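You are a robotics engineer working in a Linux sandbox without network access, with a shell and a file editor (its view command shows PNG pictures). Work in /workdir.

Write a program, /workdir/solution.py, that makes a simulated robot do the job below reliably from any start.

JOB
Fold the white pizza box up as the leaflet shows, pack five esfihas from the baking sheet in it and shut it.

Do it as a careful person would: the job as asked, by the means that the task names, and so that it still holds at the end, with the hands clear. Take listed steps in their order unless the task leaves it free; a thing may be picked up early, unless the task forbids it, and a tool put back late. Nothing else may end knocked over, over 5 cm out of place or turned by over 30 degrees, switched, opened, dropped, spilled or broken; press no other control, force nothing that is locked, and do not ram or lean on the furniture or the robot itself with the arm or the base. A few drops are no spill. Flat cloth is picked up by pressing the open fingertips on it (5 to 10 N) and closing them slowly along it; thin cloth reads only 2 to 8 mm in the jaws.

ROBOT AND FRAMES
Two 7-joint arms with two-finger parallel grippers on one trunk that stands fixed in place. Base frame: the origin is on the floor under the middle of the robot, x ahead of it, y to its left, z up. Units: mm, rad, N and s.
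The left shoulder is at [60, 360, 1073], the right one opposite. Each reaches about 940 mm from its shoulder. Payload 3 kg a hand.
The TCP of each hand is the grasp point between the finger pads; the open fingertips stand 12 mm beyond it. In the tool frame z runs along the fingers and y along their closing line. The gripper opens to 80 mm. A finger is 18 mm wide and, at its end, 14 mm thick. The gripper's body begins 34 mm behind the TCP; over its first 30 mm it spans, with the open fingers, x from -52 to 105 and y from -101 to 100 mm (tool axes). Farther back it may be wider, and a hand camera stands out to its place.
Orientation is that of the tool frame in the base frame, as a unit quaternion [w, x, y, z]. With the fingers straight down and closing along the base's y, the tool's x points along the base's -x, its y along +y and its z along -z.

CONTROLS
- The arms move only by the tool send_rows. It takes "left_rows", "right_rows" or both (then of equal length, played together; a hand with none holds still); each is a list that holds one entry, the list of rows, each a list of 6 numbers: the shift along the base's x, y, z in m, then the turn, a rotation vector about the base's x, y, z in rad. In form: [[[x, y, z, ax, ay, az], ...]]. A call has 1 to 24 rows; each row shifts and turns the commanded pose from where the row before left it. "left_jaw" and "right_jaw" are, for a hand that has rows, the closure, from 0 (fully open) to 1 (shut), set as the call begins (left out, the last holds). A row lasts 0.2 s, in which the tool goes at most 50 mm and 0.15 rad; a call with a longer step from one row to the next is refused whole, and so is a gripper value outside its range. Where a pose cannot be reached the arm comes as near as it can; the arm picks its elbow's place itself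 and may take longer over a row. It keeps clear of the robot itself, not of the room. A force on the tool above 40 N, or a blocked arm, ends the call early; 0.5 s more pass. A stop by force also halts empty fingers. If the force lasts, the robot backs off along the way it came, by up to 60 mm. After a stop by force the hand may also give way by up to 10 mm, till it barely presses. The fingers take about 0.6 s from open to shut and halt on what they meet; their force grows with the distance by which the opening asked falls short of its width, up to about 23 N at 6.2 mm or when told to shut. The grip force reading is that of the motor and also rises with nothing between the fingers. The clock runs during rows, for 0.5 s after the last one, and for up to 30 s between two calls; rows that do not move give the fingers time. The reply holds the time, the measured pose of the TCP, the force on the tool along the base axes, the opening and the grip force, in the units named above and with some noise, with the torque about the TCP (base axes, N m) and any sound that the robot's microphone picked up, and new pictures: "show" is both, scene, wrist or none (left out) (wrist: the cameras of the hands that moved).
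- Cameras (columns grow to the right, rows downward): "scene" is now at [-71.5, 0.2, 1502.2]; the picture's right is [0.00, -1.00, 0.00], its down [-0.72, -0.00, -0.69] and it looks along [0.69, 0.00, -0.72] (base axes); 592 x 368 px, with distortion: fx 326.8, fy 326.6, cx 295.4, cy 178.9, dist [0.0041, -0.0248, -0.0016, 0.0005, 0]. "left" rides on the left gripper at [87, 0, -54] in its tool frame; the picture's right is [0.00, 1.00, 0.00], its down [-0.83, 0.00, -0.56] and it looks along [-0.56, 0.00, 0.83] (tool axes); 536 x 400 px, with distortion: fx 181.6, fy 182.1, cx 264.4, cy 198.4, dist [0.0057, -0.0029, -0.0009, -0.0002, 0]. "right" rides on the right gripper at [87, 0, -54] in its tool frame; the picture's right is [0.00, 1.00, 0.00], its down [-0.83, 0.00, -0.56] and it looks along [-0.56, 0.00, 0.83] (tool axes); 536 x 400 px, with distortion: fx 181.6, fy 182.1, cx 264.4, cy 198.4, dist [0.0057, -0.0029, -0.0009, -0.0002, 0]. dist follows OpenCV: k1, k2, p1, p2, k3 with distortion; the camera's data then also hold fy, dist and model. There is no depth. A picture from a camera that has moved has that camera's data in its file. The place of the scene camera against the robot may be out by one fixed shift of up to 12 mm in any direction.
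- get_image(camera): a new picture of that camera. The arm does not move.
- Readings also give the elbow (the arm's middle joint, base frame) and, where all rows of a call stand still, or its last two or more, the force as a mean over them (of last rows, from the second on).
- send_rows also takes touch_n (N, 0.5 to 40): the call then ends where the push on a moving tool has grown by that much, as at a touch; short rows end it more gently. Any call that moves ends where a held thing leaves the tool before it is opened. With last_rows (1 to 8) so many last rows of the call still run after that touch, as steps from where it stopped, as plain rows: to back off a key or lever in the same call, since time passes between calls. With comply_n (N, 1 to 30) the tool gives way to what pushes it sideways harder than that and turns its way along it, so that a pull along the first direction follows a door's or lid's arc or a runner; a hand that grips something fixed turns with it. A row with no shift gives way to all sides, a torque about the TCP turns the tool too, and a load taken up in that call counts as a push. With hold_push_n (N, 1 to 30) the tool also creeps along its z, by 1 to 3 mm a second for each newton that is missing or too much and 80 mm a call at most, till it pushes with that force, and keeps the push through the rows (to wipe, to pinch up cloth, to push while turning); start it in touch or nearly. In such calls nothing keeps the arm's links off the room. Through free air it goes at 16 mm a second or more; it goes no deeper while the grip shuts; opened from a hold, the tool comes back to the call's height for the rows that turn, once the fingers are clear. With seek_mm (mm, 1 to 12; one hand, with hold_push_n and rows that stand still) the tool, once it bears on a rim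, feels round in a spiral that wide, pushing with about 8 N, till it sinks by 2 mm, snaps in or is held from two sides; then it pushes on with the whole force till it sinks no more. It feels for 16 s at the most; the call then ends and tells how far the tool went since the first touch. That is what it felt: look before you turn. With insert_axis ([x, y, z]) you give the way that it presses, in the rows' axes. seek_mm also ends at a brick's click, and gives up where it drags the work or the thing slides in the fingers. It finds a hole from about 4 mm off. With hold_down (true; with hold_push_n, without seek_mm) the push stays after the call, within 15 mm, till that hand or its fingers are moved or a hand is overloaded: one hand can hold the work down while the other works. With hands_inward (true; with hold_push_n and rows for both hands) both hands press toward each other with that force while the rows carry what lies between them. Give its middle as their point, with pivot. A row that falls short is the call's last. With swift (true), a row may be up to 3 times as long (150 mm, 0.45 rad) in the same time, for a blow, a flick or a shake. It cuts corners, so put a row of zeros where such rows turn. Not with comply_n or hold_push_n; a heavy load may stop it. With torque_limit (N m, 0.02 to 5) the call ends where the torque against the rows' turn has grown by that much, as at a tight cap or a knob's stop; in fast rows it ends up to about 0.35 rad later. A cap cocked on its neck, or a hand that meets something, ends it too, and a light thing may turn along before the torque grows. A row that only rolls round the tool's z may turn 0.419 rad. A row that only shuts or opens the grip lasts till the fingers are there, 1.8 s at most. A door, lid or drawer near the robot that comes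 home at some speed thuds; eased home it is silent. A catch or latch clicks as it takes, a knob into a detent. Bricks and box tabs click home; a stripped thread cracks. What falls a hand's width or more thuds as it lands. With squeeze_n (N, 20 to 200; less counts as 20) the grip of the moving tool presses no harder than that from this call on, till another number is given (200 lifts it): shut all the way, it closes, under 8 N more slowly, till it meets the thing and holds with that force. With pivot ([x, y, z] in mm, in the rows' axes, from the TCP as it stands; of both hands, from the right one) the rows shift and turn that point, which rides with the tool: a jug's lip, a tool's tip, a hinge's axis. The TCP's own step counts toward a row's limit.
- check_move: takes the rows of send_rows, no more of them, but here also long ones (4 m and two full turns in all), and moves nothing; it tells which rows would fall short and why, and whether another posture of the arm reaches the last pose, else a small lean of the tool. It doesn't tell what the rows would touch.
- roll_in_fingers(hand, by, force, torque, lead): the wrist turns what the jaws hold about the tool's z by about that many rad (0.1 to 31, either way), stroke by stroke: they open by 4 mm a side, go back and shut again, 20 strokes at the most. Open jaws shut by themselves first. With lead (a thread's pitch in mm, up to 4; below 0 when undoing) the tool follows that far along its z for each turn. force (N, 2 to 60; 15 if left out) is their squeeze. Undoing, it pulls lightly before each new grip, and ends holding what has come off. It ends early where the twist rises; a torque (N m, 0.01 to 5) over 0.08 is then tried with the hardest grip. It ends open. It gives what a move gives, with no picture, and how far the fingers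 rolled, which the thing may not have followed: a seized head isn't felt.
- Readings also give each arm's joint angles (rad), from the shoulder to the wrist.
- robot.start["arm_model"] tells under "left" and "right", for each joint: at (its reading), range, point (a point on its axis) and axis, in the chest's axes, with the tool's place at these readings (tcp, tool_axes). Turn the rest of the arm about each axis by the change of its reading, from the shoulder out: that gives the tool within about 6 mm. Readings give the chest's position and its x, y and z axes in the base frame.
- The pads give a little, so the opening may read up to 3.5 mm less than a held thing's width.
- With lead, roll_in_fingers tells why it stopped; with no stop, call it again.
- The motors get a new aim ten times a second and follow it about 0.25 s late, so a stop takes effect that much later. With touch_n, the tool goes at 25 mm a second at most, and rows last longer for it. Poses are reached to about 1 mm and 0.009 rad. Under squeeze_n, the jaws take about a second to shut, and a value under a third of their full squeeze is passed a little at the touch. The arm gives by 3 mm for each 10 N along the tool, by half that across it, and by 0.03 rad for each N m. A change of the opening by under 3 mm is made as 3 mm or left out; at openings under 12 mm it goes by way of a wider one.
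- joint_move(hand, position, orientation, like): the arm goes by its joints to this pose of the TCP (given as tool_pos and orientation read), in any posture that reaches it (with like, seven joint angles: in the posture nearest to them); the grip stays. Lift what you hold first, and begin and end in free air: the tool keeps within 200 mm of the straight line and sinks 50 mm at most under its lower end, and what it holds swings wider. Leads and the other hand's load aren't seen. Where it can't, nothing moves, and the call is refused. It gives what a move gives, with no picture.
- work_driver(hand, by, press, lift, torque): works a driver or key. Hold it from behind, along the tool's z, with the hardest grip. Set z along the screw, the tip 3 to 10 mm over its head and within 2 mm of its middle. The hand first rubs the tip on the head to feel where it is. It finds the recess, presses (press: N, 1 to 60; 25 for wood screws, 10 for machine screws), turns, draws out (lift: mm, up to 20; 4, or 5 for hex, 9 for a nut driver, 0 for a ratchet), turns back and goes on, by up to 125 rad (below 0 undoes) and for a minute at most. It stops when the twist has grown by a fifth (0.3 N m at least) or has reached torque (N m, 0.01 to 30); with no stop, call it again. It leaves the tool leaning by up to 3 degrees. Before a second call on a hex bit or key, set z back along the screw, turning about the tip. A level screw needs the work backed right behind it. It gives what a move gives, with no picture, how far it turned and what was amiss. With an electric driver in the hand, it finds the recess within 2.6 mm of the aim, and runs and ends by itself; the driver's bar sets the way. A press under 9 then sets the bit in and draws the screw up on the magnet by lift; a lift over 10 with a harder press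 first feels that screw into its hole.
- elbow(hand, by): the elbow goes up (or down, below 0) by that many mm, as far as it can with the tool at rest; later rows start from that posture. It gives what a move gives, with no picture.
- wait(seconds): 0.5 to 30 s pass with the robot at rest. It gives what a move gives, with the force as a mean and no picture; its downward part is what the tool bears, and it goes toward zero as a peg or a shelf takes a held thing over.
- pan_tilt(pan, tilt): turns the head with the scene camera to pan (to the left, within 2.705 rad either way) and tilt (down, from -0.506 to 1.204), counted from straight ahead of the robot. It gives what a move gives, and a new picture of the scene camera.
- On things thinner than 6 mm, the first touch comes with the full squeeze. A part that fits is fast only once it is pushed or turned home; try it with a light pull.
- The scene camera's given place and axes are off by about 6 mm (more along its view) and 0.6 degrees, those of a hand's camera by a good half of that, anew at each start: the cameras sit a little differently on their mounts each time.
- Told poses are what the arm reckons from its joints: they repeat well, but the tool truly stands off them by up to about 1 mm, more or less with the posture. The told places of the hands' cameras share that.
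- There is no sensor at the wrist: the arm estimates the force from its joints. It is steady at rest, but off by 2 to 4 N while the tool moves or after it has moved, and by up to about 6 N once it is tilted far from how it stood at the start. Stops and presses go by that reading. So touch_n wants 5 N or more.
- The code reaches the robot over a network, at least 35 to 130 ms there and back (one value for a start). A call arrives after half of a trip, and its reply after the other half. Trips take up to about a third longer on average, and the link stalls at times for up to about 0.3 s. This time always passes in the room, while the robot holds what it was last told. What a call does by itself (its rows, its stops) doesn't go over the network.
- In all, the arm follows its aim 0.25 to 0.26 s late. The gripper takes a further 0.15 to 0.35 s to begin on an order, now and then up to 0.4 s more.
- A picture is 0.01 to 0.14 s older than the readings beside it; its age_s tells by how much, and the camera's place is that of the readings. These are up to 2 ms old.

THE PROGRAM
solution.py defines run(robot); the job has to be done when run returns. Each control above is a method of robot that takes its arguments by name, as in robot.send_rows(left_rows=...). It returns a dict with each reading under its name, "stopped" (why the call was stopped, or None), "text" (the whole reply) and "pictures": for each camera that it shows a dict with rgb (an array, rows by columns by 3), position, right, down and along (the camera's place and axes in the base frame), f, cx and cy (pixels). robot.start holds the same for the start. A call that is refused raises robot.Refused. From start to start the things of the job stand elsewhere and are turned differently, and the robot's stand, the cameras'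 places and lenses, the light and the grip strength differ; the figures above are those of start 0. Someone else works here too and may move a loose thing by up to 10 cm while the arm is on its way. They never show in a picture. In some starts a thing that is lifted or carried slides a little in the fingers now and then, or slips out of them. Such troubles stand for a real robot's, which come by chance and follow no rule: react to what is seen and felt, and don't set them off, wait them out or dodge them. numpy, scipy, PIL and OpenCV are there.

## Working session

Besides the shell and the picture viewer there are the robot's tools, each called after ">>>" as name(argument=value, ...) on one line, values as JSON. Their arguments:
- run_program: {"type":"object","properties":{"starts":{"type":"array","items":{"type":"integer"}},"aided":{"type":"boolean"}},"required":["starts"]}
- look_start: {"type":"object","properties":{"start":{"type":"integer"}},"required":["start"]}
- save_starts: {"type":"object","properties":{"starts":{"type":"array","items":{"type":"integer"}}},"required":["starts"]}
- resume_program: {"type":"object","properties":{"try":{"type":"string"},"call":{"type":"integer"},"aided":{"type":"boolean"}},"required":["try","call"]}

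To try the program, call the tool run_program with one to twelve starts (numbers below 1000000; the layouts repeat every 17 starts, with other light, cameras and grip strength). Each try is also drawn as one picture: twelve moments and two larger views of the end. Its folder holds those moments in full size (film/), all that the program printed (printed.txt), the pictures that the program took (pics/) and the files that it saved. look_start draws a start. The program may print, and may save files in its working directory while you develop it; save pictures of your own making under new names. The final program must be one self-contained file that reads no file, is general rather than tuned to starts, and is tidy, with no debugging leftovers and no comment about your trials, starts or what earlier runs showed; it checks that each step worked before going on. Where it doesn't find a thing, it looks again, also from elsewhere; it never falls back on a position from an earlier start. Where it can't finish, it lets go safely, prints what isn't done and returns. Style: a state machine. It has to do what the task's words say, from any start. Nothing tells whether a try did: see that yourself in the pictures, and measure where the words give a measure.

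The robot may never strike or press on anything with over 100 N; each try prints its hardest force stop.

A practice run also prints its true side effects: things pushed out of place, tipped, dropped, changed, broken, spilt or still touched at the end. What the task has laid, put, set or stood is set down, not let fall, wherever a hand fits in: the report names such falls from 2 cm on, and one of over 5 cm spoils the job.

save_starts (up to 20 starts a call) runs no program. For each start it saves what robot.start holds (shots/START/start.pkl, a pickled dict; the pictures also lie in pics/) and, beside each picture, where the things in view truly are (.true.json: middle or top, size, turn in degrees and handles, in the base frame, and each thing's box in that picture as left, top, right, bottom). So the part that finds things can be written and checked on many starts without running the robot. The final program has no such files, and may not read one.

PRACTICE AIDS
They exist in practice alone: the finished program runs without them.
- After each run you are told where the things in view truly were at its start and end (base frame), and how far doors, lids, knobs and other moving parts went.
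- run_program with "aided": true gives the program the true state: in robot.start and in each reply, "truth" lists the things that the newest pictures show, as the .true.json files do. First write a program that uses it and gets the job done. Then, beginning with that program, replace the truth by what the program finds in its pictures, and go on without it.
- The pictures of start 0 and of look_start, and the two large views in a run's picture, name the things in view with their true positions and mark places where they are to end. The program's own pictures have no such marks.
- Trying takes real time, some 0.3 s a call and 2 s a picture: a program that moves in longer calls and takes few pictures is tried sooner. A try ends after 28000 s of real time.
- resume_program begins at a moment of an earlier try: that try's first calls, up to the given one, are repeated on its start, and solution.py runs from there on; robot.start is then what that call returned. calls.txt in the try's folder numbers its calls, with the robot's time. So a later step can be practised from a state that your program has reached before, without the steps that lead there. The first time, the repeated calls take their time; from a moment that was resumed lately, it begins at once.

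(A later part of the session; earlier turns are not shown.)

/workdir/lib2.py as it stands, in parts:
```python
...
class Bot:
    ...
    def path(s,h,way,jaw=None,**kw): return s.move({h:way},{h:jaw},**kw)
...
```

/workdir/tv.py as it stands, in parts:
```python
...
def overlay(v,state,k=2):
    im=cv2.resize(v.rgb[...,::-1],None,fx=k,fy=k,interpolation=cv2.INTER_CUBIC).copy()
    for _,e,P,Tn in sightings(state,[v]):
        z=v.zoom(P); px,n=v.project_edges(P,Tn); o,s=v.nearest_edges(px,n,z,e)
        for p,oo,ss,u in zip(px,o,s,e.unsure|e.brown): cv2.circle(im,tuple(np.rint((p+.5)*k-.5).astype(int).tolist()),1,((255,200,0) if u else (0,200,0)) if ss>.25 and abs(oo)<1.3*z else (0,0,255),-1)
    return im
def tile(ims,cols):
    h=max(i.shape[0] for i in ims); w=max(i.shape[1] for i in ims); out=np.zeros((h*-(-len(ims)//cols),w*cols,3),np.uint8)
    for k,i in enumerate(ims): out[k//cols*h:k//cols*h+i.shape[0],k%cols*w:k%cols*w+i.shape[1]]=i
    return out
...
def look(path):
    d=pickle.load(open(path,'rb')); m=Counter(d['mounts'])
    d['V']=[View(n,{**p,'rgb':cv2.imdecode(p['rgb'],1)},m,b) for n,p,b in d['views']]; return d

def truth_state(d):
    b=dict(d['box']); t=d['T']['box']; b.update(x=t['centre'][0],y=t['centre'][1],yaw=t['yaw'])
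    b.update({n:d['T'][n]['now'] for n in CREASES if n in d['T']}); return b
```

```bash
cd /workdir && cat src/c_vision.py; cat tv.py t8.py
```

```text
# ---------------------------------------------------------------------------------------------
# Pictures

BINS = 16


class View:
    """A picture, its camera, and the parts of the robot that stood in its way."""

    def __init__(self, name, picture, mounts, blockers):
        self.name, self.picture, self.mounts, self.blockers = name, picture, mounts, blockers
        self.rgb = np.asarray(picture['rgb'])
        self.size = np.array(self.rgb.shape[1::-1])
        self.told = Frame(picture['position'],
                          np.array([picture['right'], picture['down'], picture['along']]).T)
        self.focal = vec(picture['f'], picture.get('fy', picture['f']))
        self.middle = vec(picture['cx'], picture['cy'])
        self.distortion = vec(*picture.get('dist', [0] * 5))
        grey = cv2.GaussianBlur(self.rgb.astype(np.float32).mean(axis=2), (0, 0), 0.8)
        self.slope = np.dstack([cv2.Scharr(grey, -1, 1, 0), cv2.Scharr(grey, -1, 0, 1)]) / 32
        self.level = cv2.GaussianBlur(grey, (0, 0), 2.5) + 20
        colour = cv2.GaussianBlur(self.rgb.astype(np.float32), (0, 0), 0.8) + 1
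        cast = np.median((colour / colour.mean(axis=2, keepdims=True)).reshape(-1, 3), axis=0)
        self.colour = colour / cast + 9
        self.warmth = (self.colour[..., 0] - self.colour[..., 2]) / self.colour.sum(axis=2)
        surround = cv2.medianBlur(np.clip(self.warmth * 400 + 128.5, 0, 255).astype(np.uint8), 15)
        self.brown = self.warmth - (surround.astype(np.float32) - 128) / 400
        self.maps = {}

    def camera(self):
        """The camera's frame, corrected by what is known of how it sits on its mount."""
        error = [self.mounts[self.name, i] for i in range(6)]
        return self.told.sub(error[:3], turn(X, error[3]) @ turn(Y, error[4]) @ turn(Z, error[5]))

    def project(self, points):
        local = self.camera().local(points)
        depth = np.maximum(local[..., 2], 1e-3)
        x, y = np.clip(local[..., 0] / depth, -2, 2), np.clip(local[..., 1] / depth, -2, 2)
        k1, k2, p1, p2, k3 = self.distortion
        r2 = np.minimum(x * x + y * y, 4)
        radial = 1 + r2 * (k1 + r2 * (k2 + r2 * k3))
        return self.middle + self.focal * np.stack(
            [x * radial + 2 * p1 * x * y + p2 * (r2 + 2 * x * x),
             y * radial + 2 * p2 * x * y + p1 * (r2 + 2 * y * y)], axis=-1)

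    def project_edges(self, points, tangents):
        """Pixels of edge points, and the direction in the picture towards their left."""
        pixels = self.project(points)
        along = unit(self.project(points + tangents) - pixels)
        return pixels, np.stack([along[..., 1], -along[..., 0]], axis=-1)

    def detail(self, points):
        """How much points count: fully where a millimetre fills half a pixel or more."""
        return np.minimum(2 * self.focal[0] / np.linalg.norm(points - self.told.origin, axis=-1), 1)

    def inside(self, pixels):
        return np.all((pixels > 4) & (pixels < self.size - 5), axis=-1)

    def shows(self, points):
        """Which points are in the picture and not hidden by the robot."""
        shown = self.inside(self.project(points))
        eye = self.camera().origin
        rays, distance = unit(points - eye), np.linalg.norm(points - eye, axis=-1)
        for ball, radius in self.blockers:
            ahead = np.clip(rays @ (ball - eye), 0, distance)
            shown &= np.sum((ball - eye) ** 2) - ahead * (2 * rays @ (ball - eye) - ahead) > radius ** 2
        return shown

    @staticmethod
    def sample(image, pixels):
        flat = pixels.reshape(len(pixels), -1, 2).astype(np.float32)
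        values = cv2.remap(image, flat, None, cv2.INTER_LINEAR, borderMode=cv2.BORDER_REPLICATE)
        return values.reshape(pixels.shape[:-1] + image.shape[2:])

    def edge_map(self, spread):
        """Edge strength (0 to 1) by direction, row and column, widened by `spread` pixels."""
        if spread not in self.maps:
            strength = np.clip((np.linalg.norm(self.slope, axis=2) / self.level - 0.02) / 0.05, 0, 1)
            direction = np.degrees(np.arctan2(self.slope[..., 1], self.slope[..., 0]))
            disc = cv2.getStructuringElement(cv2.MORPH_ELLIPSE, (2 * spread + 1,) * 2)
            self.maps[spread] = np.array([
                cv2.dilate(strength * (np.abs(wrapped(direction - 360 * i / BINS)) < 20), disc)
                for i in range(BINS)])
        return self.maps[spread]

    def edge_score(self, points, tangents, tolerance, either_way=False):
        """Edge strength within about `tolerance` mm of each point; zero outside the picture."""
        distance = np.linalg.norm(points.reshape(-1, 3)[::7].mean(axis=0) - self.told.origin)
        strengths = self.edge_map(int(min(tolerance * self.focal[0] / distance, 8)))
        pixels, inward = self.project_edges(points, tangents)
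        way = np.rint(np.arctan2(inward[..., 1], inward[..., 0]) * BINS / (2 * np.pi)).astype(int)
        column, row = np.moveaxis(np.rint(np.clip(pixels, 0, self.size - 1)).astype(int), -1, 0)
        score = strengths[way % BINS, row, column]
        if np.any(either_way):
            opposite = strengths[(way + BINS // 2) % BINS, row, column]
            score = np.maximum(score, opposite * either_way)
        return score * self.inside(pixels)

    def food(self):
        """Two masks: where the picture has the colours of an esfiha, and where those of its crust."""
        red, green, blue = np.moveaxis(self.colour, 2, 0)
        warm = self.warmth > 0.14
        return np.dstack([warm, warm & (green - blue > 0.3 * (red - blue))]).astype(np.float32)

    def zoom(self, points):
        """How many pixels a millimetre fills at the points, but one at least."""
        return max(self.focal[0] / np.median(np.linalg.norm(points - self.told.origin, axis=1)), 1)

    def nearest_edges(self, pixels, inward, reach, edges):
        """For each pixel, the offset along `inward` to the likeliest edge, and its strength."""
        offsets = np.arange(-1.5 * reach - 1, 1.5 * reach + 1.1, 0.5)
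        along = inward[:, ::-1] * (1, -1)
        grid = (pixels[:, None, None] + offsets[None, :, None, None] * inward[:, None, None]
                + vec(-1.2, 0, 1.2)[None, None, :, None] * along[:, None, None])
        slope = self.sample(self.slope, grid).mean(axis=2)
        rise = np.einsum('noi,ni->no', slope, inward)
        rise[edges.unsure] = np.abs(rise[edges.unsure])
        aslant = np.abs(np.einsum('noi,ni->no', slope, along))
        contrast = (rise - aslant) / self.sample(self.level, grid[:, :, 1])
        brown = self.sample(self.brown, grid).mean(axis=2)[edges.brown]
        rise[edges.brown], contrast[edges.brown] = brown, 1.3 * brown
        strength = np.clip((contrast - 0.012) / 0.06, 0, 1)[:, 1:-1]
        before, at, after = rise[:, :-2], rise[:, 1:-1], rise[:, 2:]
        strength *= (at >= before) & (at > after)
        best = np.argmax(strength * np.exp(-0.5 * (offsets[1:-1] / reach) ** 2), axis=1)
        pick = np.arange(len(best)), best
        between = 0.25 * (after - before)[pick] / np.maximum((2 * at - before - after)[pick], 1e-6)
        return offsets[1:-1][best] + np.clip(between, -0.25, 0.25), strength[pick]


def place_outline(outlines, places, tolerance, keep):
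    """The `keep` places (x, y, z, yaw) where outlines lie best on the edges in their views."""
    scores = np.zeros(len(places))
    for yaw in np.unique(places[:, 3]):
        chosen, axes = places[:, 3] == yaw, turn(Z, yaw)
        for view, points, tangents, either_way in outlines:
            scores[chosen] += view.edge_score(places[chosen, None, :3] + points @ axes.T,
                                              tangents @ axes.T, tolerance, either_way).sum(axis=1)
    best = []
    for _ in range(keep):
        best.append(places[np.argmax(scores)])
        near = np.linalg.norm(places[:, :2] - best[-1][:2], axis=1) < 2.5 * tolerance
        scores[near & (np.abs(wrapped(places[:, 3] - best[-1][3])) < 9)] = -1
    return best


def grid_of(*ranges):
    return np.stack(np.meshgrid(*ranges), axis=-1).reshape(-1, len(ranges))


def around(middle, reach, step):
    return middle + step * np.arange(-int(reach / step), int(reach / step) + 1)


def sightings(state, views):
    """The views that show edges of the box, each with those edges, their points and tangents."""
    frames = BOX.frames(state)
    seen = [(view, BOX.seen(frames, view)) for view in views]
    return [(view, edges, *BOX.placed(frames, edges)) for view, edges in seen if len(edges.panel) > 5]


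def fit_box(state, views, doubts, reach=4.0):
    """Draws the model onto the edges in the views.

    `doubts` names what may change, with how far off it may be: entries of the state, or of the
    cameras' mounts, which are corrected in place.
    """
    state, mounts = dict(state), views[0].mounts
    homes = [state if name in state else mounts for name in doubts]
    sigma = vec(*doubts.values())
    prior = vec(*[home[name] for home, name in zip(homes, doubts)])

    def misses(values):
        for home, name, value in zip(homes, doubts, values):
            home[name] = value
        frames = BOX.frames(state)
        return np.concatenate([
            np.sum((view.project(BOX.placed(frames, edges)[0]) - target) * across, axis=1)
            for view, edges, target, across, _ in matches])

    values = prior.copy()
    for width in np.geomspace(reach, 1.2, 5):
        matches = []
        for view, edges, points, tangents in sightings(state, views):
            pixels, inward = view.project_edges(points, tangents)
            zoom = view.zoom(points)
            offset, strength = view.nearest_edges(pixels, inward, width * zoom, edges)
            matches.append((view, edges, pixels + offset[:, None] * inward, inward / zoom,
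                            strength * view.detail(points) * edges.trust))
        if not matches:
            break
        strength = np.concatenate([match[-1] for match in matches])
        miss = misses(values)
        slopes = np.array([misses(values + 0.01 * step) - miss for step in np.eye(len(values))]).T
        slopes /= 0.01
        change = np.zeros(len(values))
        for scale in np.geomspace(width, 0.4 * width, 6):
            weight = strength / (1 + ((miss + slopes @ change) / scale) ** 2) ** 2
            change = -np.linalg.solve(slopes.T * weight @ slopes + np.diag(sigma ** -2),
                                      slopes.T * weight @ miss + (values - prior) / sigma ** 2)
        values = values + change
        misses(values)
    return state


def support(state, views):
    """For each panel: how many of its edge points are in sight, and how many lie on an edge."""
    shown, found = np.zeros((2, len(PANELS)))
    for view, edges, points, tangents in sightings(state, views):
        zoom, weight = view.zoom(points), view.detail(points) * edges.trust
        offset, strength = view.nearest_edges(*view.project_edges(points, tangents), zoom, edges)
        on_edge = np.minimum(2 * strength, 1) * (np.abs(offset) < 1.3 * zoom)
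        np.add.at(shown, edges.panel, weight)
        np.add.at(found, edges.panel, weight * on_edge)
    return shown, found


def merit(state, views):
    shown, found = support(state, views)
    return found.sum() - 0.35 * shown.sum()


def agreement(state, views):
    shown, found = support(state, views)
    return found.sum() / max(shown.sum(), 60)


PLACE = {'x': 20, 'y': 20, 'yaw': 8}


def search_box(state, views, reach, swing, doubts):
    """Finds the box within `reach` mm and `swing` degrees of where the state has it."""
    base = Frame.level(state['x'], state['y'], state['z'], state['yaw'])
    outlines = [(view, base.local(points[::3]), tangents[::3] @ base.axes,
                 (edges.unsure | edges.brown)[::3])
                for view, edges, points, tangents in sightings(state, views)]
    step = np.clip(reach / 8, 4, 12)
    places = grid_of(around(state['x'], reach, step), around(state['y'], reach, step),
                     [state['z']], around(state['yaw'], swing, step / 3))
    fits = [fit_box({**state, 'x': x, 'y': y, 'yaw': yaw}, views, doubts)
            for x, y, _, yaw in place_outline(outlines, places, 0.7 * step, 4)]
    return max(fits, key=lambda fit: merit(fit, views))


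def scan_crease(state, views, name):
    """The state with that crease at the angle which suits the views best.

    A small panel shows few edges, so it takes clear evidence to put it far from where it should be.
    """
    small = name not in BIG_PANELS

    def worth(angle):
        expected = small and abs(angle - state[name]) < 10
        return merit({**state, name: angle}, views) + 6 * expected

    angles = range(-20, 101, 4) if small else range(0, 97, 2)
    return {**state, name: max((state[name], *angles), key=worth)}


# ---------------------------------------------------------------------------------------------
# The table, the baking sheet and the esfihas

ESFIHA_RADIUS, ESFIHA_HEIGHT = 25.5, 18
SHEET_HALF, SHEET_RIM, SHEET_FLOOR = (90, 130), 10, 4


def in_the_open(view, box, points):
    """Which points neither the robot nor the box hides."""
    eye = view.camera().origin
    nearest, _ = BOX.first_hit(BOX.frames(box), eye, unit(points - eye))
    return view.shows(points) & (nearest > np.linalg.norm(points - eye, axis=1))


def find_table_edge(views, box, height):
    """The table's front edge, as a frame whose x points across it, over the table."""
    along = np.arange(-350, 400, 10.0)

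    def score(x, yaw, tolerance):
        points = Frame.level(x, box['y'], height, yaw).world(along[:, None] * Y)
        total = 0
        for view, clear in zip(views, sights):
            on_edge = view.edge_score(points, turn(Z, yaw) @ Y, tolerance, either_way=True)
            total += np.log(0.1 + on_edge[clear].sum() / max(clear.sum(), 15))
        return total

    line = np.c_[np.full_like(along, box['x'] - 150), box['y'] + along, np.full_like(along, height)]
    sights = [view.shows(line) for view in views]
    x, yaw = max(grid_of(np.arange(box['x'] - 400, box['x'], 4), around(0, 9, 1.5)),
                 key=lambda place: score(*place, 4))
    points = Frame.level(x, box['y'], height, yaw).world(along[:, None] * Y)
    sights = [in_the_open(view, box, points) for view in views]
    places = grid_of(around(x, 8, 1), around(yaw, 1.5, 0.5))
    scores = vec(*[score(*place, 0) for place in places])
    x, yaw = np.average(places, axis=0, weights=np.exp(4 * (scores - scores.max())))
    return Frame.level(x, box['y'], height, yaw)


def find_esfihas(views, box, height, xs, ys):
    """The middles of the esfihas that lie at about that height over the grid, clearest first."""
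    cell = xs[1] - xs[0]
    points = grid_of(xs, ys, [height + 0.7 * ESFIHA_HEIGHT])
    colours, weights = np.zeros((len(ys), len(xs), 2)), np.zeros((len(ys), len(xs), 1))
    for view in views:
        steep = np.abs(unit(points - view.told.origin)[:, 2])
        weight = (in_the_open(view, box, points) * view.detail(points) ** 2 * steep ** 3)
        weight = weight.reshape(weights.shape)
        colours += weight * view.sample(view.food(), view.project(points).reshape(colours.shape))
        weights += weight
    warm, crust = np.moveaxis(colours / (weights + 1e-3), 2, 0)
    offsets = around(0, 42, cell)
    radius = np.hypot(*np.meshgrid(offsets, offsets)) / ESFIHA_RADIUS

    def share(mask, inner, outer):
        ring = ((radius >= inner) & (radius < outer)).astype(float)
        return cv2.filter2D(mask, -1, ring / ring.sum(), borderType=cv2.BORDER_CONSTANT)

    score = (share(warm, 0, 1) - share(warm, 1.2, 1.6)) * (share(crust, 0.7, 1.05) > 0.3)
    score, found = score.ravel(), []
    while score.max() > 0.42:
        middle = points[np.argmax(score)]
        found.append(vec(middle[0], middle[1], height))
        score[np.linalg.norm(points - middle, axis=1) < 1.7 * ESFIHA_RADIUS] = 0
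    return found


def centre_esfiha(view, middle):
    """Moves the middle till the outline of an esfiha there covers the colours in the picture."""
    warm = view.food()[..., 0]
    angles = np.arange(0, 360, 15)
    circle = np.c_[cosd(angles), sind(angles), 0 * angles]

    def outline(middle, radius):
        rims = np.vstack([middle + radius * circle + z * Z for z in (3, ESFIHA_HEIGHT - 3)])
        hull = cv2.convexHull(np.rint(view.project(rims) * 16).astype(np.int32))
        return cv2.fillConvexPoly(np.zeros_like(warm), hull, 1, shift=4)

    def centroid(mask):
        moments = cv2.moments(mask)
        return vec(moments['m10'], moments['m01']) / max(moments['m00'], 1)

    for _ in range(5):
        miss = (centroid(warm * outline(middle, ESFIHA_RADIUS + 4))
                - centroid(outline(middle, ESFIHA_RADIUS)))
        slopes = view.project(middle + 9 * Z + np.array([X, Y])) - view.project(middle + 9 * Z)
        middle = middle + vec(*np.clip(np.linalg.solve(slopes.T, miss), -6, 6), 0)
    return middle


def rectangle(half_x, half_y):
    return symmetric([(half_x, -half_y), (half_x, half_y)])


def find_sheet(views, height, near):
    """The frame of the baking sheet, which lies within reach of the point `near`."""
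    points, tangents = edge_points(rectangle(*SHEET_HALF), 14)
    outlines = [(view, points, tangents, True) for view in views]
    places = grid_of(around(near[0], 90, 6), around(near[1], 90, 6), [height + SHEET_RIM - 2],
                     np.arange(0, 180, 3.0))
    rough = place_outline(outlines, places, 5, 4)
    places = np.vstack([grid_of(around(x, 8, 1.5), around(y, 8, 1.5), [z], around(yaw, 3, 0.75))
                        for x, y, z, yaw in rough])
    x, y, _, yaw = place_outline(outlines, places, 1, 1)[0]
    return Frame.level(x, y, height, yaw)


def find_checks(view, sheet):
    """Where the red checks of the crumpled towel are."""
    points = grid_of(np.arange(560, 1100, 4.0), np.arange(40, 660, 4.0), [sheet.origin[2] + 30])
    red, green, blue = view.sample(view.colour, view.project(points)[:, None])[:, 0].T
    points = points[(red > 1.7 * green) & (green - blue < 0.15 * (red - blue)) & view.shows(points)
                    & (beyond(points, sheet, SHEET_HALF) > 30)]
    if len(points):
        points = points[np.linalg.norm(points - np.median(points, axis=0), axis=1) < 170]
    return points


def beyond(points, frame, half):
    """How far points lie outside (below zero: inside) a rectangle about the frame, seen from above."""
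    excess = np.abs(frame.local(points)[..., :2]) - half
    return np.linalg.norm(np.maximum(excess, 0), axis=-1) + np.minimum(excess.max(axis=-1), 0)

# offline helpers
import pickle,json,time,sys
exec(''.join(open(f'/workdir/src/{n}.py').read() for n in('a_geom','b_model','c_vision')))
np.set_printoptions(precision=1,suppress=True,linewidth=200)
def hand_frame(r,h):
    q=r[h+'_orientation']; return Frame(r[h+'_tool_pos'],Rotation.from_quat([*q[1:],q[0]]).as_matrix())
def blockers(r,cam):
    balls=[]
    for h in (LEFT,RIGHT):
        f=hand_frame(r,h); g=r[h+'_finger_gap']/2; wrist=f.world((0,0,-215)); el=vec(*r[h+'_elbow'])
        rods=[(f.world((0,s*(g+7),3)),f.world((0,s*(g+14),-34)),15) for s in(1,-1)]+[(f.world((0,-80,-66)),f.world((0,80,-66)),46)]
        if cam!=h: rods+=[(f.world((0,0,-100)),wrist,60),(f.world((40,0,-70)),f.world((90,0,-60)),28),(wrist,el,85),(el,vec(60,360 if h==LEFT else -360,1073),85)]
        for a,b,rad in rods: balls+=[(p,rad) for p in np.linspace(a,b,int(np.linalg.norm(b-a)/rad*1.5)+2)]
    return balls
def flat(x,y,yaw,z=740.): return dict(x=x,y=y,z=z,yaw=yaw,pitch=0.,roll=0.,**{n:0. for n in CREASES})
def overlay(v,state,k=2):
    im=cv2.resize(v.rgb[...,::-1],None,fx=k,fy=k,interpolation=cv2.INTER_CUBIC).copy()
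    for _,e,P,Tn in sightings(state,[v]):
        z=v.zoom(P); px,n=v.project_edges(P,Tn); o,s=v.nearest_edges(px,n,z,e)
        for p,oo,ss,u in zip(px,o,s,e.unsure|e.brown): cv2.circle(im,tuple(np.rint((p+.5)*k-.5).astype(int).tolist()),1,((255,200,0) if u else (0,200,0)) if ss>.25 and abs(oo)<1.3*z else (0,0,255),-1)
    return im
def tile(ims,cols):
    h=max(i.shape[0] for i in ims); w=max(i.shape[1] for i in ims); out=np.zeros((h*-(-len(ims)//cols),w*cols,3),np.uint8)
    for k,i in enumerate(ims): out[k//cols*h:k//cols*h+i.shape[0],k%cols*w:k%cols*w+i.shape[1]]=i
    return out
def start(n):
    s=pickle.load(open(f'/workdir/shots/{n}/start.pkl','rb')); m=Counter()
    T=[t for c in('scene','left','right') for t in json.load(open(f'/workdir/shots/{n}/pics/000_{c}.true.json'))['things']]
    return s,[View(c,s['pictures'][c],m,blockers(s,c)) for c in('scene','left','right')],T
import glob
def look(path):
    d=pickle.load(open(path,'rb')); m=Counter(d['mounts'])
    d['V']=[View(n,{**p,'rgb':cv2.imdecode(p['rgb'],1)},m,b) for n,p,b in d['views']]; return d

def truth_state(d):
    b=dict(d['box']); t=d['T']['box']; b.update(x=t['centre'][0],y=t['centre'][1],yaw=t['yaw'])
    b.update({n:d['T'][n]['now'] for n in CREASES if n in d['T']}); return b
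# replay saved looks through Job.look: python3 t8.py out.pkl look pkls
from tv import *
exec(''.join(open(f'/workdir/src/{n}.py').read() for n in('d_arms','e_job')))
from multiprocessing import Pool
S=pickle.load(open('/workdir/shots/0/start.pkl','rb'))
SH={'near side':'NS','far side':'FS','near front ear':'NFE','far front ear':'FFE','near back ear':'NBE','far back ear':'FBE','front wall':'FW','wall top':'WT','inner wall':'IW','back wall':'BW','lid':'LID','near wing':'NW','far wing':'FWg','flap':'FL'}
def one(f):
    d=look(f)
    if d['tag']=='cal' or 'box' not in d['T']: return
    T=truth_state(d); pr=dict(d['prior']); ex=d['extra']
    for n in CREASES:
        if n not in BIG_PANELS and pr[n]>3 and n not in ex.get('locked',[]):
            if 'wing' in n: pr[n]=92 if T[n]>80 else 59
            if 'ear' in n: pr[n]=85
            if n=='flap' and pr['lid']<80: pr[n]=57
    class R: start=S; Refused=KeyError
    job=Job(R); job.box=dict(pr); job.table=pr['z']; job.holder=ex.get('holder'); job.locked=dict.fromkeys(ex.get('locked',[]),0)
    job.arms.views=lambda *c:[v for v in d['V'] if v.name in c]; ok=True
    try: job.look(*d['tag'],**{k:v for k,v in ex.items() if k in('doubts','reach','or_else')})
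    except Setback: ok=False
    b=job.box; e=Frame.level(T['x'],T['y'],0,T['yaw']).local((b['x'],b['y'],0))[:2]
    return dict(f=f,T=T,pr=pr,b=b,ok=ok,err=vec(*e,wrapped(b['yaw']-T['yaw'])),agr=agreement(b,job.views),tag=d['tag'],fresh=d['fresh'],holder=job.holder,locked=bool(job.locked))
if __name__=='__main__':
    R=[r for r in Pool(2).map(one,sys.argv[2:],1) if r]; pickle.dump(R,open(sys.argv[1],'wb'))
    for r in R:
        bad=['%s %.0f/%.0f%s'%(SH[n],r['b'][n],r['T'][n],'' if n in r['fresh'] else '?') for n in r['tag'] if abs(r['b'][n]-r['T'][n])>10]
        if bad or not r['ok'] or 'box' in r['fresh'] and (np.hypot(*r['err'][:2])>4.5 or abs(r['err'][2])>2): print(r['f'][5:],'ok' if r['ok'] else 'FAIL',r['err'],'%.2f'%r['agr'],*bad)
    for name,sel in (('open',lambda r:not r['locked']),('tray held',lambda r:r['locked'] and r['holder']==RIGHT),('tray other',lambda r:r['locked'] and r['holder']!=RIGHT)):
        E=np.array([[*r['err'],10*r['agr']] for r in R if 'box' in r['fresh'] and sel(r) and r['ok']])
        if len(E): print(name,len(E),E.mean(0),E.std(0))
```

```bash
cd /workdir && cat src/b_model.py && cat > tmp/v131.py <<'E'
import sys; sys.path.insert(0,'/workdir')
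from tv import *
ims=[]
for n in (7,25,30):
    d=look(f'runs/080_start131/look_{n:03d}.pkl'); print(n,{k:round(v,1) for k,v in d['mounts'].items()})
    T=truth_state(d); T['z']=739.7
    for v in d['V'][:2]: ims.append(overlay(v,d['box'],2)[::1,::1])
cv2.imwrite('tmp/a.png',cv2.resize(tile(ims,2),None,fx=0.75,fy=0.75,interpolation=cv2.INTER_AREA))
E
python3 tmp/v131.py
```

```text
# ---------------------------------------------------------------------------------------------
# The box: panels of card that turn about creases

CARD = 2.7
HALF_X, HALF_Y, WALL = 96.4, 101.6, 41.3
LID_HALF, LID_LENGTH, FLAP_WIDTH = 91.8, 192.1, 32


def mirrored(outline):
    return [(-x, y) for x, y in reversed(outline)]


def symmetric(half):
    return half + mirrored(half)


def both_sides(name, parent, crease, away, outline):
    """The far panel as given and its mirror image on the near side."""
    return {
        name.format('far'): (parent.format('far'), crease, away, outline),
        name.format('near'): (parent.format('near'), (-crease[0], crease[1]),
                              (-away[0], away[1]), mirrored(outline)),
    }


# name: (parent, a point on the crease, direction away from the crease, outline when flat)
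PANELS = {
    'base': (None, None, None, symmetric([(96.4, -101.6), (96.4, 101.6)])),
    **both_sides('{} side', 'base', (96.4, 0), (1, 0),
                 [(96.4, -98.3), (137.5, -98.3), (137.5, 98.3), (96.4, 98.3)]),
    **both_sides('{} front ear', '{} side', (0, -98.3), (0, -1),
                 [(99.7, -98.3), (99.7, -150.5), (125, -150.5), (135.4, -131), (135.4, -98.3)]),
    **both_sides('{} back ear', '{} side', (0, 98.3), (0, 1),
                 [(99.7, 98.3), (135.4, 98.3), (135.4, 128), (125, 147), (99.7, 147)]),
    'front wall': ('base', (0, -101.6), (0, -1), symmetric([(96.4, -142.8), (96.4, -101.6)])),
    'wall top': ('front wall', (0, -142.8), (0, -1), symmetric([(92, -149.4), (92, -142.8)])),
    'inner wall': ('wall top', (0, -149.4), (0, -1), symmetric(
        [(35, -188), (35, -191), (71, -191), (71, -188), (92, -188), (92, -149.4)])),
    'back wall': ('base', (0, 101.6), (0, 1), symmetric([(95.5, 101.6), (95.5, 142.9)])),
    'lid': ('back wall', (0, 142.9), (0, 1), symmetric([(91.8, 142.9), (91.8, 335)])),
    **both_sides('{} wing', 'lid', (91.8, 0), (1, 0),
                 [(91.8, 148), (104, 154), (114.5, 164), (124.5, 184), (124.5, 316), (91.8, 328.5)]),
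    'flap': ('lid', (0, 335), (0, 1), symmetric([(87, 335), (75, 367)])),
}
CREASES = list(PANELS)[1:]
BIG_PANELS = ('near side', 'far side', 'front wall', 'back wall', 'lid')


def edge_points(outline, spacing):
    """Points along a counter-clockwise outline, and its direction at each of them."""
    points, tangents = [], []
    corners = np.array([(x, y, 0.0) for x, y in outline])
    for start, end in zip(corners, np.roll(corners, -1, axis=0)):
        count = int(np.linalg.norm(end - start) / spacing + 0.3)
        points += [start + (end - start) * (i + 0.5) / count for i in range(count)]
        tangents += [unit(end - start)] * count
    return np.array(points), np.array(tangents)


# Edge points in the flat blank's frame. The picture is lighter on the left of each tangent, unless
# that is unsure; where the cut through the card faces the camera, it shows a brown line.
Edges = namedtuple('Edges', 'panel points tangents unsure brown trust')


class BoxModel:
    """Tells which edges of the box a camera sees. A state gives its pose and crease angles."""

    def __init__(self):
        self.chart = np.zeros((1200, 600), np.uint8)
        points, tangents, panels = [], [], []
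        for number, (_, _, _, outline) in enumerate(PANELS.values()):
            corners = np.rint((np.array(outline) + (150, 210)) * 2).astype(np.int32)
            cv2.fillPoly(self.chart, [corners], number + 1)
            along, tangent = edge_points(outline, 7)
            points.append(along + Z * CARD / 2)
            tangents.append(tangent)
            panels += [number] * len(along)
        self.all = Edges(np.array(panels), np.vstack(points), np.vstack(tangents), None, None, None)
        self.outward = np.cross(self.all.tangents, Z)
        self.neighbour = self.panel_at(self.all.points + 1.2 * self.outward)

    def panel_at(self, flat_points):
        cells = np.rint(np.clip((flat_points[..., :2] + (150, 210)) * 2, 0, (599, 1199)))
        return self.chart[cells[..., 1].astype(int), cells[..., 0].astype(int)].astype(int) - 1

    @staticmethod
    def frames(state):
        """For each panel, the frame that takes its points from the flat blank to the room."""
        base = Frame.level(state['x'], state['y'], state['z'], state['yaw'])
        frames = {'base': base.sub((0, 0, 0), turn(X, state['pitch']) @ turn(Y, state['roll']))}
        for name in CREASES:
            parent, crease, away, _ = PANELS[name]
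            frames[name] = frames[parent].turned((*crease, CARD / 2), (away[1], -away[0], 0),
                                                 state[name])
        return frames

    @staticmethod
    def placed(frames, edges):
        """The edge points and their tangents in the room."""
        origins = np.array([frame.origin for frame in frames.values()])[edges.panel]
        axes = np.array([frame.axes for frame in frames.values()])[edges.panel]
        return (origins + np.einsum('nij,nj->ni', axes, edges.points),
                np.einsum('nij,nj->ni', axes, edges.tangents))

    def first_hit(self, frames, eye, rays):
        """How far along each ray the nearest panel lies, and its number (-1 for none)."""
        nearest, panel = np.full(len(rays), np.inf), np.full(len(rays), -1)
        for number, frame in enumerate(frames.values()):
            start, way = frame.local(eye), rays @ frame.axes
            reach = (CARD / 2 - start[2]) / (way[:, 2] + 1e-9)
            hit = self.panel_at(start + reach[:, None] * way) == number
            hit &= (reach > 0) & (reach < nearest)
            nearest[hit], panel[hit] = reach[hit], number
        return nearest, panel

    def seen(self, frames, view):
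        """The edges that show. Card that faces up is lighter than the table and than steep card."""
        eye, own = view.camera().origin, self.all.panel
        points, tangents = self.placed(frames, self.all)
        normals = np.array([frame.axes[:, 2] for frame in frames.values()])
        faces = np.sign([frame.local(eye)[2] - CARD / 2 for frame in frames.values()])
        lit = np.append(faces * normals[:, 2] > 0.6, False)
        rays, distance = unit(points - eye), np.linalg.norm(points - eye, axis=1)
        aside = np.maximum(2.8 / distance, 1.5 / view.focal[0]) * faces[own]
        aside = aside[:, None] * unit(np.cross(rays, tangents))
        _, within = self.first_hit(frames, eye, unit(rays - aside))
        behind, beside = self.first_hit(frames, eye, unit(rays + aside))

        cut = self.neighbour < 0
        shown = cut | (beside < 0) | (lit[own] & ~lit[beside])
        shown &= (behind > distance - 3) | (beside == self.neighbour)
        shown &= within == own
        cut_facing = cut * -np.sum(np.cross(tangents, normals[own]) * rays, axis=1)
        brown = (cut_facing > 0.4) & ~lit[own]
        shown[brown] = self.first_hit(frames, eye, rays[brown])[0] > distance[brown] - 1
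        shown &= view.shows(points)
        bend = np.arccos(np.clip(np.sum(normals[own] * normals[self.neighbour], axis=1), -0.5, 1))
        inset = (~cut & (beside == self.neighbour) & (faces[own] > 0)) * np.tan(bend / 2)
        rim = np.where((cut_facing > 0) & ~lit[own], -faces[own], faces[own]) * ~brown
        flat = self.all.points + (rim[:, None] * Z - inset[:, None] * self.outward) * CARD / 2
        lighter = np.where(lit[beside] & ~lit[own], -faces[own], faces[own])
        return Edges(own[shown], flat[shown], (self.all.tangents * lighter[:, None])[shown],
                     (~lit[own] & ~lit[beside] & ~brown)[shown], brown[shown],
                     np.where(lit[own] | brown, 1, 0.5)[shown])


BOX = BoxModel()
7 {('scene', 0): np.float64(-2.7), ('left', 0): np.float64(-1.0), ('right', 0): np.float64(0.4), ('scene', 1): np.float64(0.0), ('left', 1): np.float64(-11.1), ('right', 1): np.float64(8.4), ('scene', 2): np.float64(10.3), ('left', 2): np.float64(-2.0), ('right', 2): np.float64(3.9), ('scene', 3): np.float64(-0.6), ('left', 3): np.float64(0.9), ('right', 3): np.float64(-0.4), ('scene', 4): np.float64(0.5), ('left', 4): np.float64(-0.0), ('right', 4): np.float64(-0.2), ('scene', 5): np.float64(0.0), ('left', 5): np.float64(-0.1), ('right', 5): np.float64(0.6)}
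25 {('scene', 0): np.float64(-2.7), ('left', 0): np.float64(-1.0), ('right', 0): np.float64(0.4), ('scene', 1): np.float64(0.0), ('left', 1): np.float64(-11.1), ('right', 1): np.float64(8.4), ('scene', 2): np.float64(10.3), ('left', 2): np.float64(-2.0), ('right', 2): np.float64(3.9), ('scene', 3): np.float64(-0.6), ('left', 3): np.float64(0.9), ('right', 3): np.float64(-0.4), ('scene', 4): np.float64(0.5), ('left', 4): np.float64(-0.0), ('right', 4): np.float64(-0.2), ('scene', 5): np.float64(0.0), ('left', 5): np.float64(-0.1), ('right', 5): np.float64(0.6)}
30 {('scene', 0): np.float64(-2.7), ('left', 0): np.float64(-1.0), ('right', 0): np.float64(0.4), ('scene', 1): np.float64(0.0), ('left', 1): np.float64(-11.1), ('right', 1): np.float64(8.4), ('scene', 2): np.float64(10.3), ('left', 2): np.float64(-2.0), ('right', 2): np.float64(3.9), ('scene', 3): np.float64(-0.6), ('left', 3): np.float64(0.9), ('right', 3): np.float64(-0.4), ('scene', 4): np.float64(0.5), ('left', 4): np.float64(-0.0), ('right', 4): np.float64(-0.2), ('scene', 5): np.float64(0.0), ('left', 5): np.float64(-0.1), ('right', 5): np.float64(0.6)}
```

View /workdir/tmp/a.png

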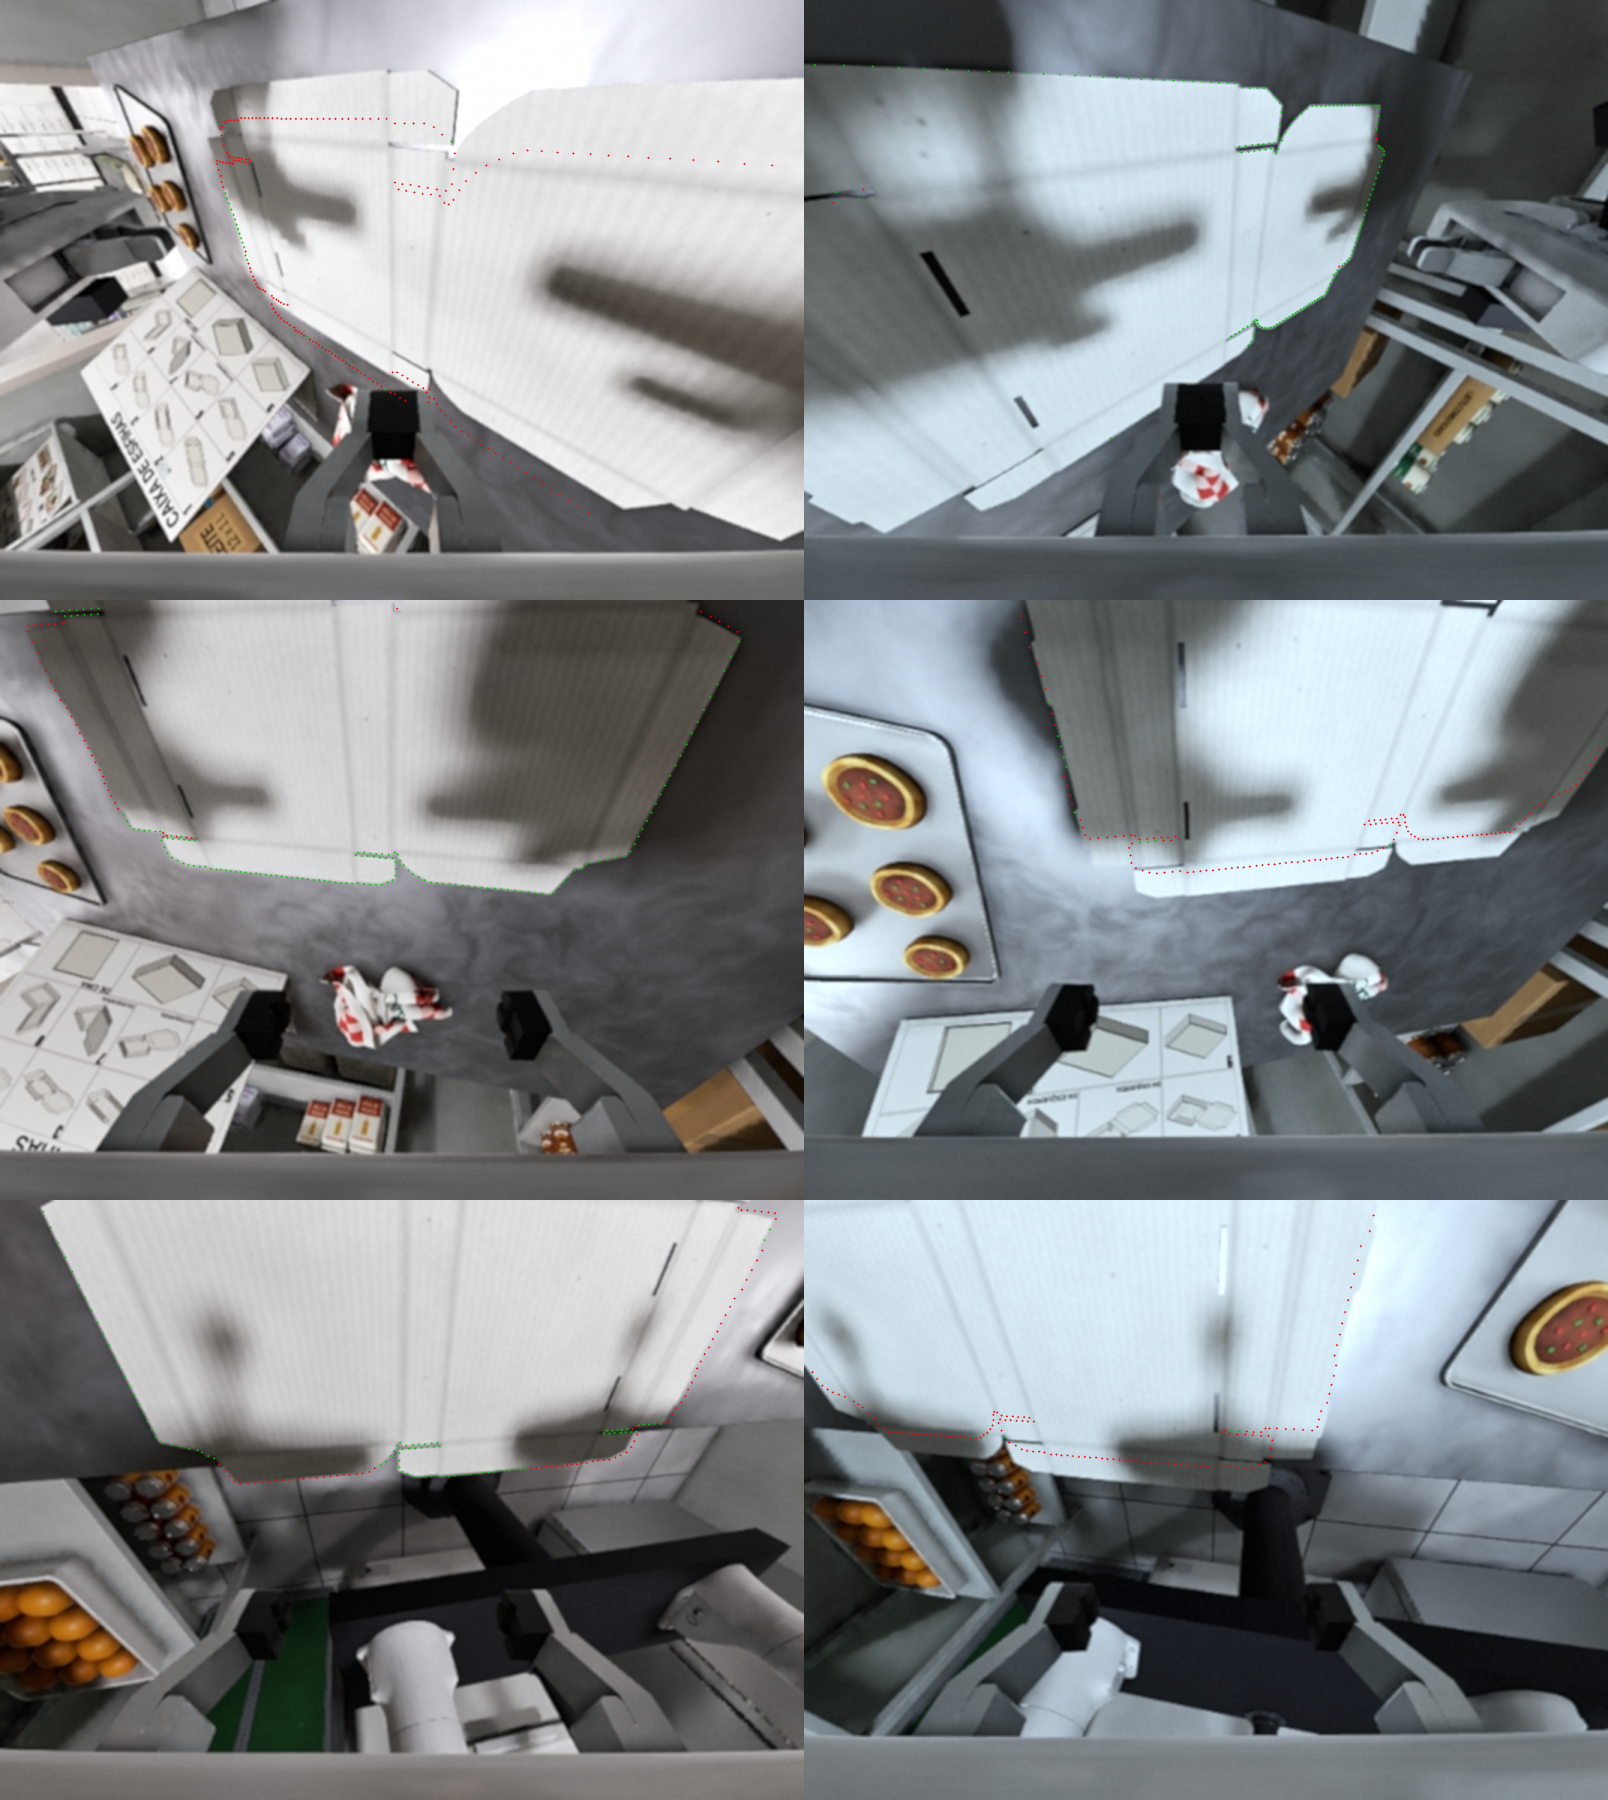

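```bash
cd /workdir && ls runs/080_start131/pics | head -8; cat runs/080_start131/pics/$(ls runs/080_start131/pics | grep json | head -1) | head -c 900; echo; grep -h MOUNTS runs/07[5-9]*/log.txt runs/080*/log.txt | head -40
```

```text
000_left.json
000_left.png
000_right.json
000_right.png
000_scene.json
000_scene.png
002_scene.json
002_scene.png
{"position": [454.1, 201.5, 1049.5], "right": [-0.0008, 1.0, -0.0004], "down": [0.8278, 0.0009, 0.561], "along": [0.561, 0.0001, -0.8278], "f": 181.6, "cx": 264.4, "cy": 198.4, "fy": 182.1, "dist": [0.0057, -0.0029, -0.0009, -0.0002, 0], "model": "radial", "age_s": 0.016}
MOUNTS [ 1.1  2.3  2.4 -0.4  0.7 -0.1] [ 2.3 -1.7 -4.3 -0.3 -0.2  0.3] [ 0.1 -5.2  1.7  0.2 -0.   0.1]
MOUNTS [ 1.1  2.3  2.4 -0.4  0.7 -0.1] [ 2.3 -1.7 -4.3 -0.3 -0.2  0.3] [ 0.1 -5.2  1.7  0.2 -0.   0.1]
MOUNTS [-1.9 -1.7 18.6 -1.1  0.5  0.3] [-3.2 -1.9  2.6 -0.2  0.1  0.3] [-0.3  3.   6.7  0.2  0.2  0.1]
MOUNTS [-1.9 -1.7 18.6 -1.1  0.5  0.3] [-3.2 -1.9  2.6 -0.2  0.1  0.3] [-0.3  3.   6.7  0.2  0.2  0.1]
MOUNTS [-1.9 -1.7 18.6 -1.1  0.5  0.3] [-3.2 -1.9  2.6 -0.2  0.1  0.3] [-0.3  3.   6.7  0.2  0.2  0.1]
MOUNTS [-1.9 -1.7 18.6 -1.1  0.5  0.3] [-3.2 -1.9  2.6 -0.2  0.1  0.3] [-0.3  3.   6.7  0.2  0.2  0.1]
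MOUNTS [-3.2 -4.4  8.6 -0.1 -0.2 -0.3] [ 2.8 -3.5  1.4  0.3  0.1 -0.3] [ 3.9  1.2  0.4 -0.3  0.3 -0.2]
MOUNTS [-3.2 -4.4  8.6 -0.1 -0.2 -0.3] [ 2.8 -3.5  1.4  0.3  0.1 -0.3] [ 3.9  1.2  0.4 -0.3  0.3 -0.2]
MOUNTS [-1.  -2.   4.2 -0.  -0.1 -0.3] [ 2.8 -0.1  1.7 -0.6  0.2 -0.2] [ 2.8  2.8  0.3 -0.2  0.3 -0.4]
MOUNTS [-1.  -2.   4.2 -0.  -0.1 -0.3] [ 2.8 -0.1  1.7 -0.6  0.2 -0.2] [ 2.8  2.8  0.3 -0.2  0.3 -0.4]
MOUNTS [ 1.   9.2 -5.9 -0.3  0.3 -0.6] [ 1.   1.  10.8 -0.5 -0.2 -0.2] [ 0.8  0.2 -1.4 -0.2  0.4 -0.1]
MOUNTS [ 1.   9.2 -5.9 -0.3  0.3 -0.6] [ 1.   1.  10.8 -0.5 -0.2 -0.2] [ 0.8  0.2 -1.4 -0.2  0.4 -0.1]
MOUNTS [ 5.   2.  10.8 -0.5  0.7 -0.4] [ 0.1 -1.4 -6.1 -0.3  0.2 -0.1] [ 1.7 -2.2 -5.2 -0.1 -0.1  0.2]
MOUNTS [-0.3 -0.6 13.5 -0.6  0.3  0. ] [-3.7 -4.5  3.9  0.2  0.1  0.1] [ 0.   0.3  5.8 -0.1 -0.1 -0.1]
MOUNTS [-0.3 -0.6 13.5 -0.6  0.3  0. ] [-3.7 -4.5  3.9  0.2  0.1  0.1] [ 0.   0.3  5.8 -0.1 -0.1 -0.1]
MOUNTS [-5.2 -0.8 12.   0.6  0.3 -0.2] [-2.7  1.3  1.8 -0.4 -0.2 -0.2] [ 4.8 -2.  -2.2 -0.2  0.5 -0. ]
MOUNTS [-2.1 -2.1 18.4 -1.1  0.5  0.3] [-2.4 -1.7  2.1 -0.3 -0.1  0.4] [0.  2.4 5.8 0.1 0.2 0.2]
MOUNTS [-0.6  2.6  4.7 -0.5  0.2  0.4] [ 4.  -0.5  6.1 -0.3  0.1 -0.4] [ 4.9  1.8  0.1  0.  -0.  -0.2]
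MOUNTS [-0.6  2.6  4.7 -0.5  0.2  0.4] [ 4.  -0.5  6.1 -0.3  0.1 -0.4] [ 4.9  1.8  0.1  0.  -0.  -0.2]
MOUNTS [ 1.8  9.6 -6.3 -0.3  0.3 -0.7] [ 0.7  0.9 11.2 -0.5 -0.1 -0.2] [ 0.6  0.8 -1.1 -0.2  0.4 -0.1]
MOUNTS [ 1.8  9.6 -6.3 -0.3  0.3 -0.7] [ 0.7  0.9 11.2 -0.5 -0.1 -0.2] [ 0.6  0.8 -1.1 -0.2  0.4 -0.1]
MOUNTS [-1.3  2.5 -1.2 -0.7 -0.1  0.5] [ 1.3  2.2  0.1 -0.3  0.2 -0.4] [ 2.8 -1.5 -3.5 -0.   0.1 -0.3]
MOUNTS [-1.3  2.5 -1.2 -0.7 -0.1  0.5] [ 1.3  2.2  0.1 -0.3  0.2 -0.4] [ 2.8 -1.5 -3.5 -0.   0.1 -0.3]
MOUNTS [ 5.   1.8 10.9 -0.5  0.7 -0.4] [ 0.5 -1.6 -6.2 -0.4  0.1 -0.1] [ 1.7 -2.4 -5.1 -0.1 -0.2  0.3]
MOUNTS [ 5.   1.8 10.9 -0.5  0.7 -0.4] [ 0.5 -1.6 -6.2 -0.4  0.1 -0.1] [ 1.7 -2.4 -5.1 -0.1 -0.2  0.3]
MOUNTS [-6.2 -0.3 15.2 -0.4  0.1 -0.2] [ 3.7 -1.1  3.1  0.1 -0.2  0.5] [ 4.6  0.  -1.8  0.1 -0.1  0.3]
MOUNTS [-6.1  1.2  9.  -0.6 -0.3 -0.1] [ 2.  -1.1 -0.2 -0.3 -0.2  0.2] [ 2.  -0.2 -5.6 -0.1  0.6 -0.4]
MOUNTS [-5.2 -2.8 11.6 -0.2 -0.  -0.7] [ 0.8 -0.8 -6.  -0.2  0.4 -0.7] [ 1.2  1.7 -1.8  0.   0.5 -0.5]
MOUNTS [-5.2 -2.8 11.6 -0.2 -0.  -0.7] [ 0.8 -0.8 -6.  -0.2  0.4 -0.7] [ 1.2  1.7 -1.8  0.   0.5 -0.5]
MOUNTS [ 0.1  2.7  4.7 -0.5  0.3  0.4] [ 3.8 -0.9  6.6 -0.3  0.2 -0.5] [ 4.3  1.9  0.4  0.1  0.  -0.2]
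MOUNTS [-2.9 -5.3  8.8 -0.2 -0.2 -0.2] [ 3.4 -3.3  1.4  0.3 -0.  -0.3] [ 4.   1.3  0.3 -0.3  0.2 -0.2]
MOUNTS [-2.9 -5.3  8.8 -0.2 -0.2 -0.2] [ 3.4 -3.3  1.4  0.3 -0.  -0.3] [ 4.   1.3  0.3 -0.3  0.2 -0.2]
MOUNTS [-1.4 -2.4  4.7 -0.1 -0.1 -0.3] [ 3.  -0.1  1.5 -0.5  0.2 -0.2] [ 2.4  2.7  0.5 -0.2  0.4 -0.4]
MOUNTS [ 5.   2.  10.9 -0.5  0.7 -0.4] [ 0.2 -1.5 -6.  -0.4  0.1 -0.1] [ 1.3 -2.4 -5.  -0.1 -0.1  0.2]
MOUNTS [ 1.5  2.2 -1.  -0.2  0.4  0.2] [ 3.9  1.4 -4.3 -0.3 -0.3  0.2] [ 1.  -1.1 -1.8 -0.2  0.2  0.3]
MOUNTS [-1.3 -1.  11.9 -0.1  0.6  0.5] [-1.3 -4.6  1.  -0.4 -0.1  0.1] [ 1.8  2.5 -6.   0.1 -0.   0.3]
MOUNTS [-1.3 -1.  11.9 -0.1  0.6  0.5] [-1.3 -4.6  1.  -0.4 -0.1  0.1] [ 1.8  2.5 -6.   0.1 -0.   0.3]
MOUNTS [-3.3 -2.9 10.4 -0.5 -0.1 -0. ] [-2.6 -1.6  4.6 -0.3  0.2 -0.2] [ 4.8  0.8  5.4 -0.1 -0.1  0.1]
MOUNTS [-3.3 -2.9 10.4 -0.5 -0.1 -0. ] [-2.6 -1.6  4.6 -0.3  0.2 -0.2] [ 4.8  0.8  5.4 -0.1 -0.1  0.1]
MOUNTS [-2.  -1.6  7.4 -0.2  0.2 -0.2] [ 2.1 -2.   5.9 -0.4 -0.2  0.1] [ 0.4 -3.5  4.8 -0.2 -0.2  0.1]
```

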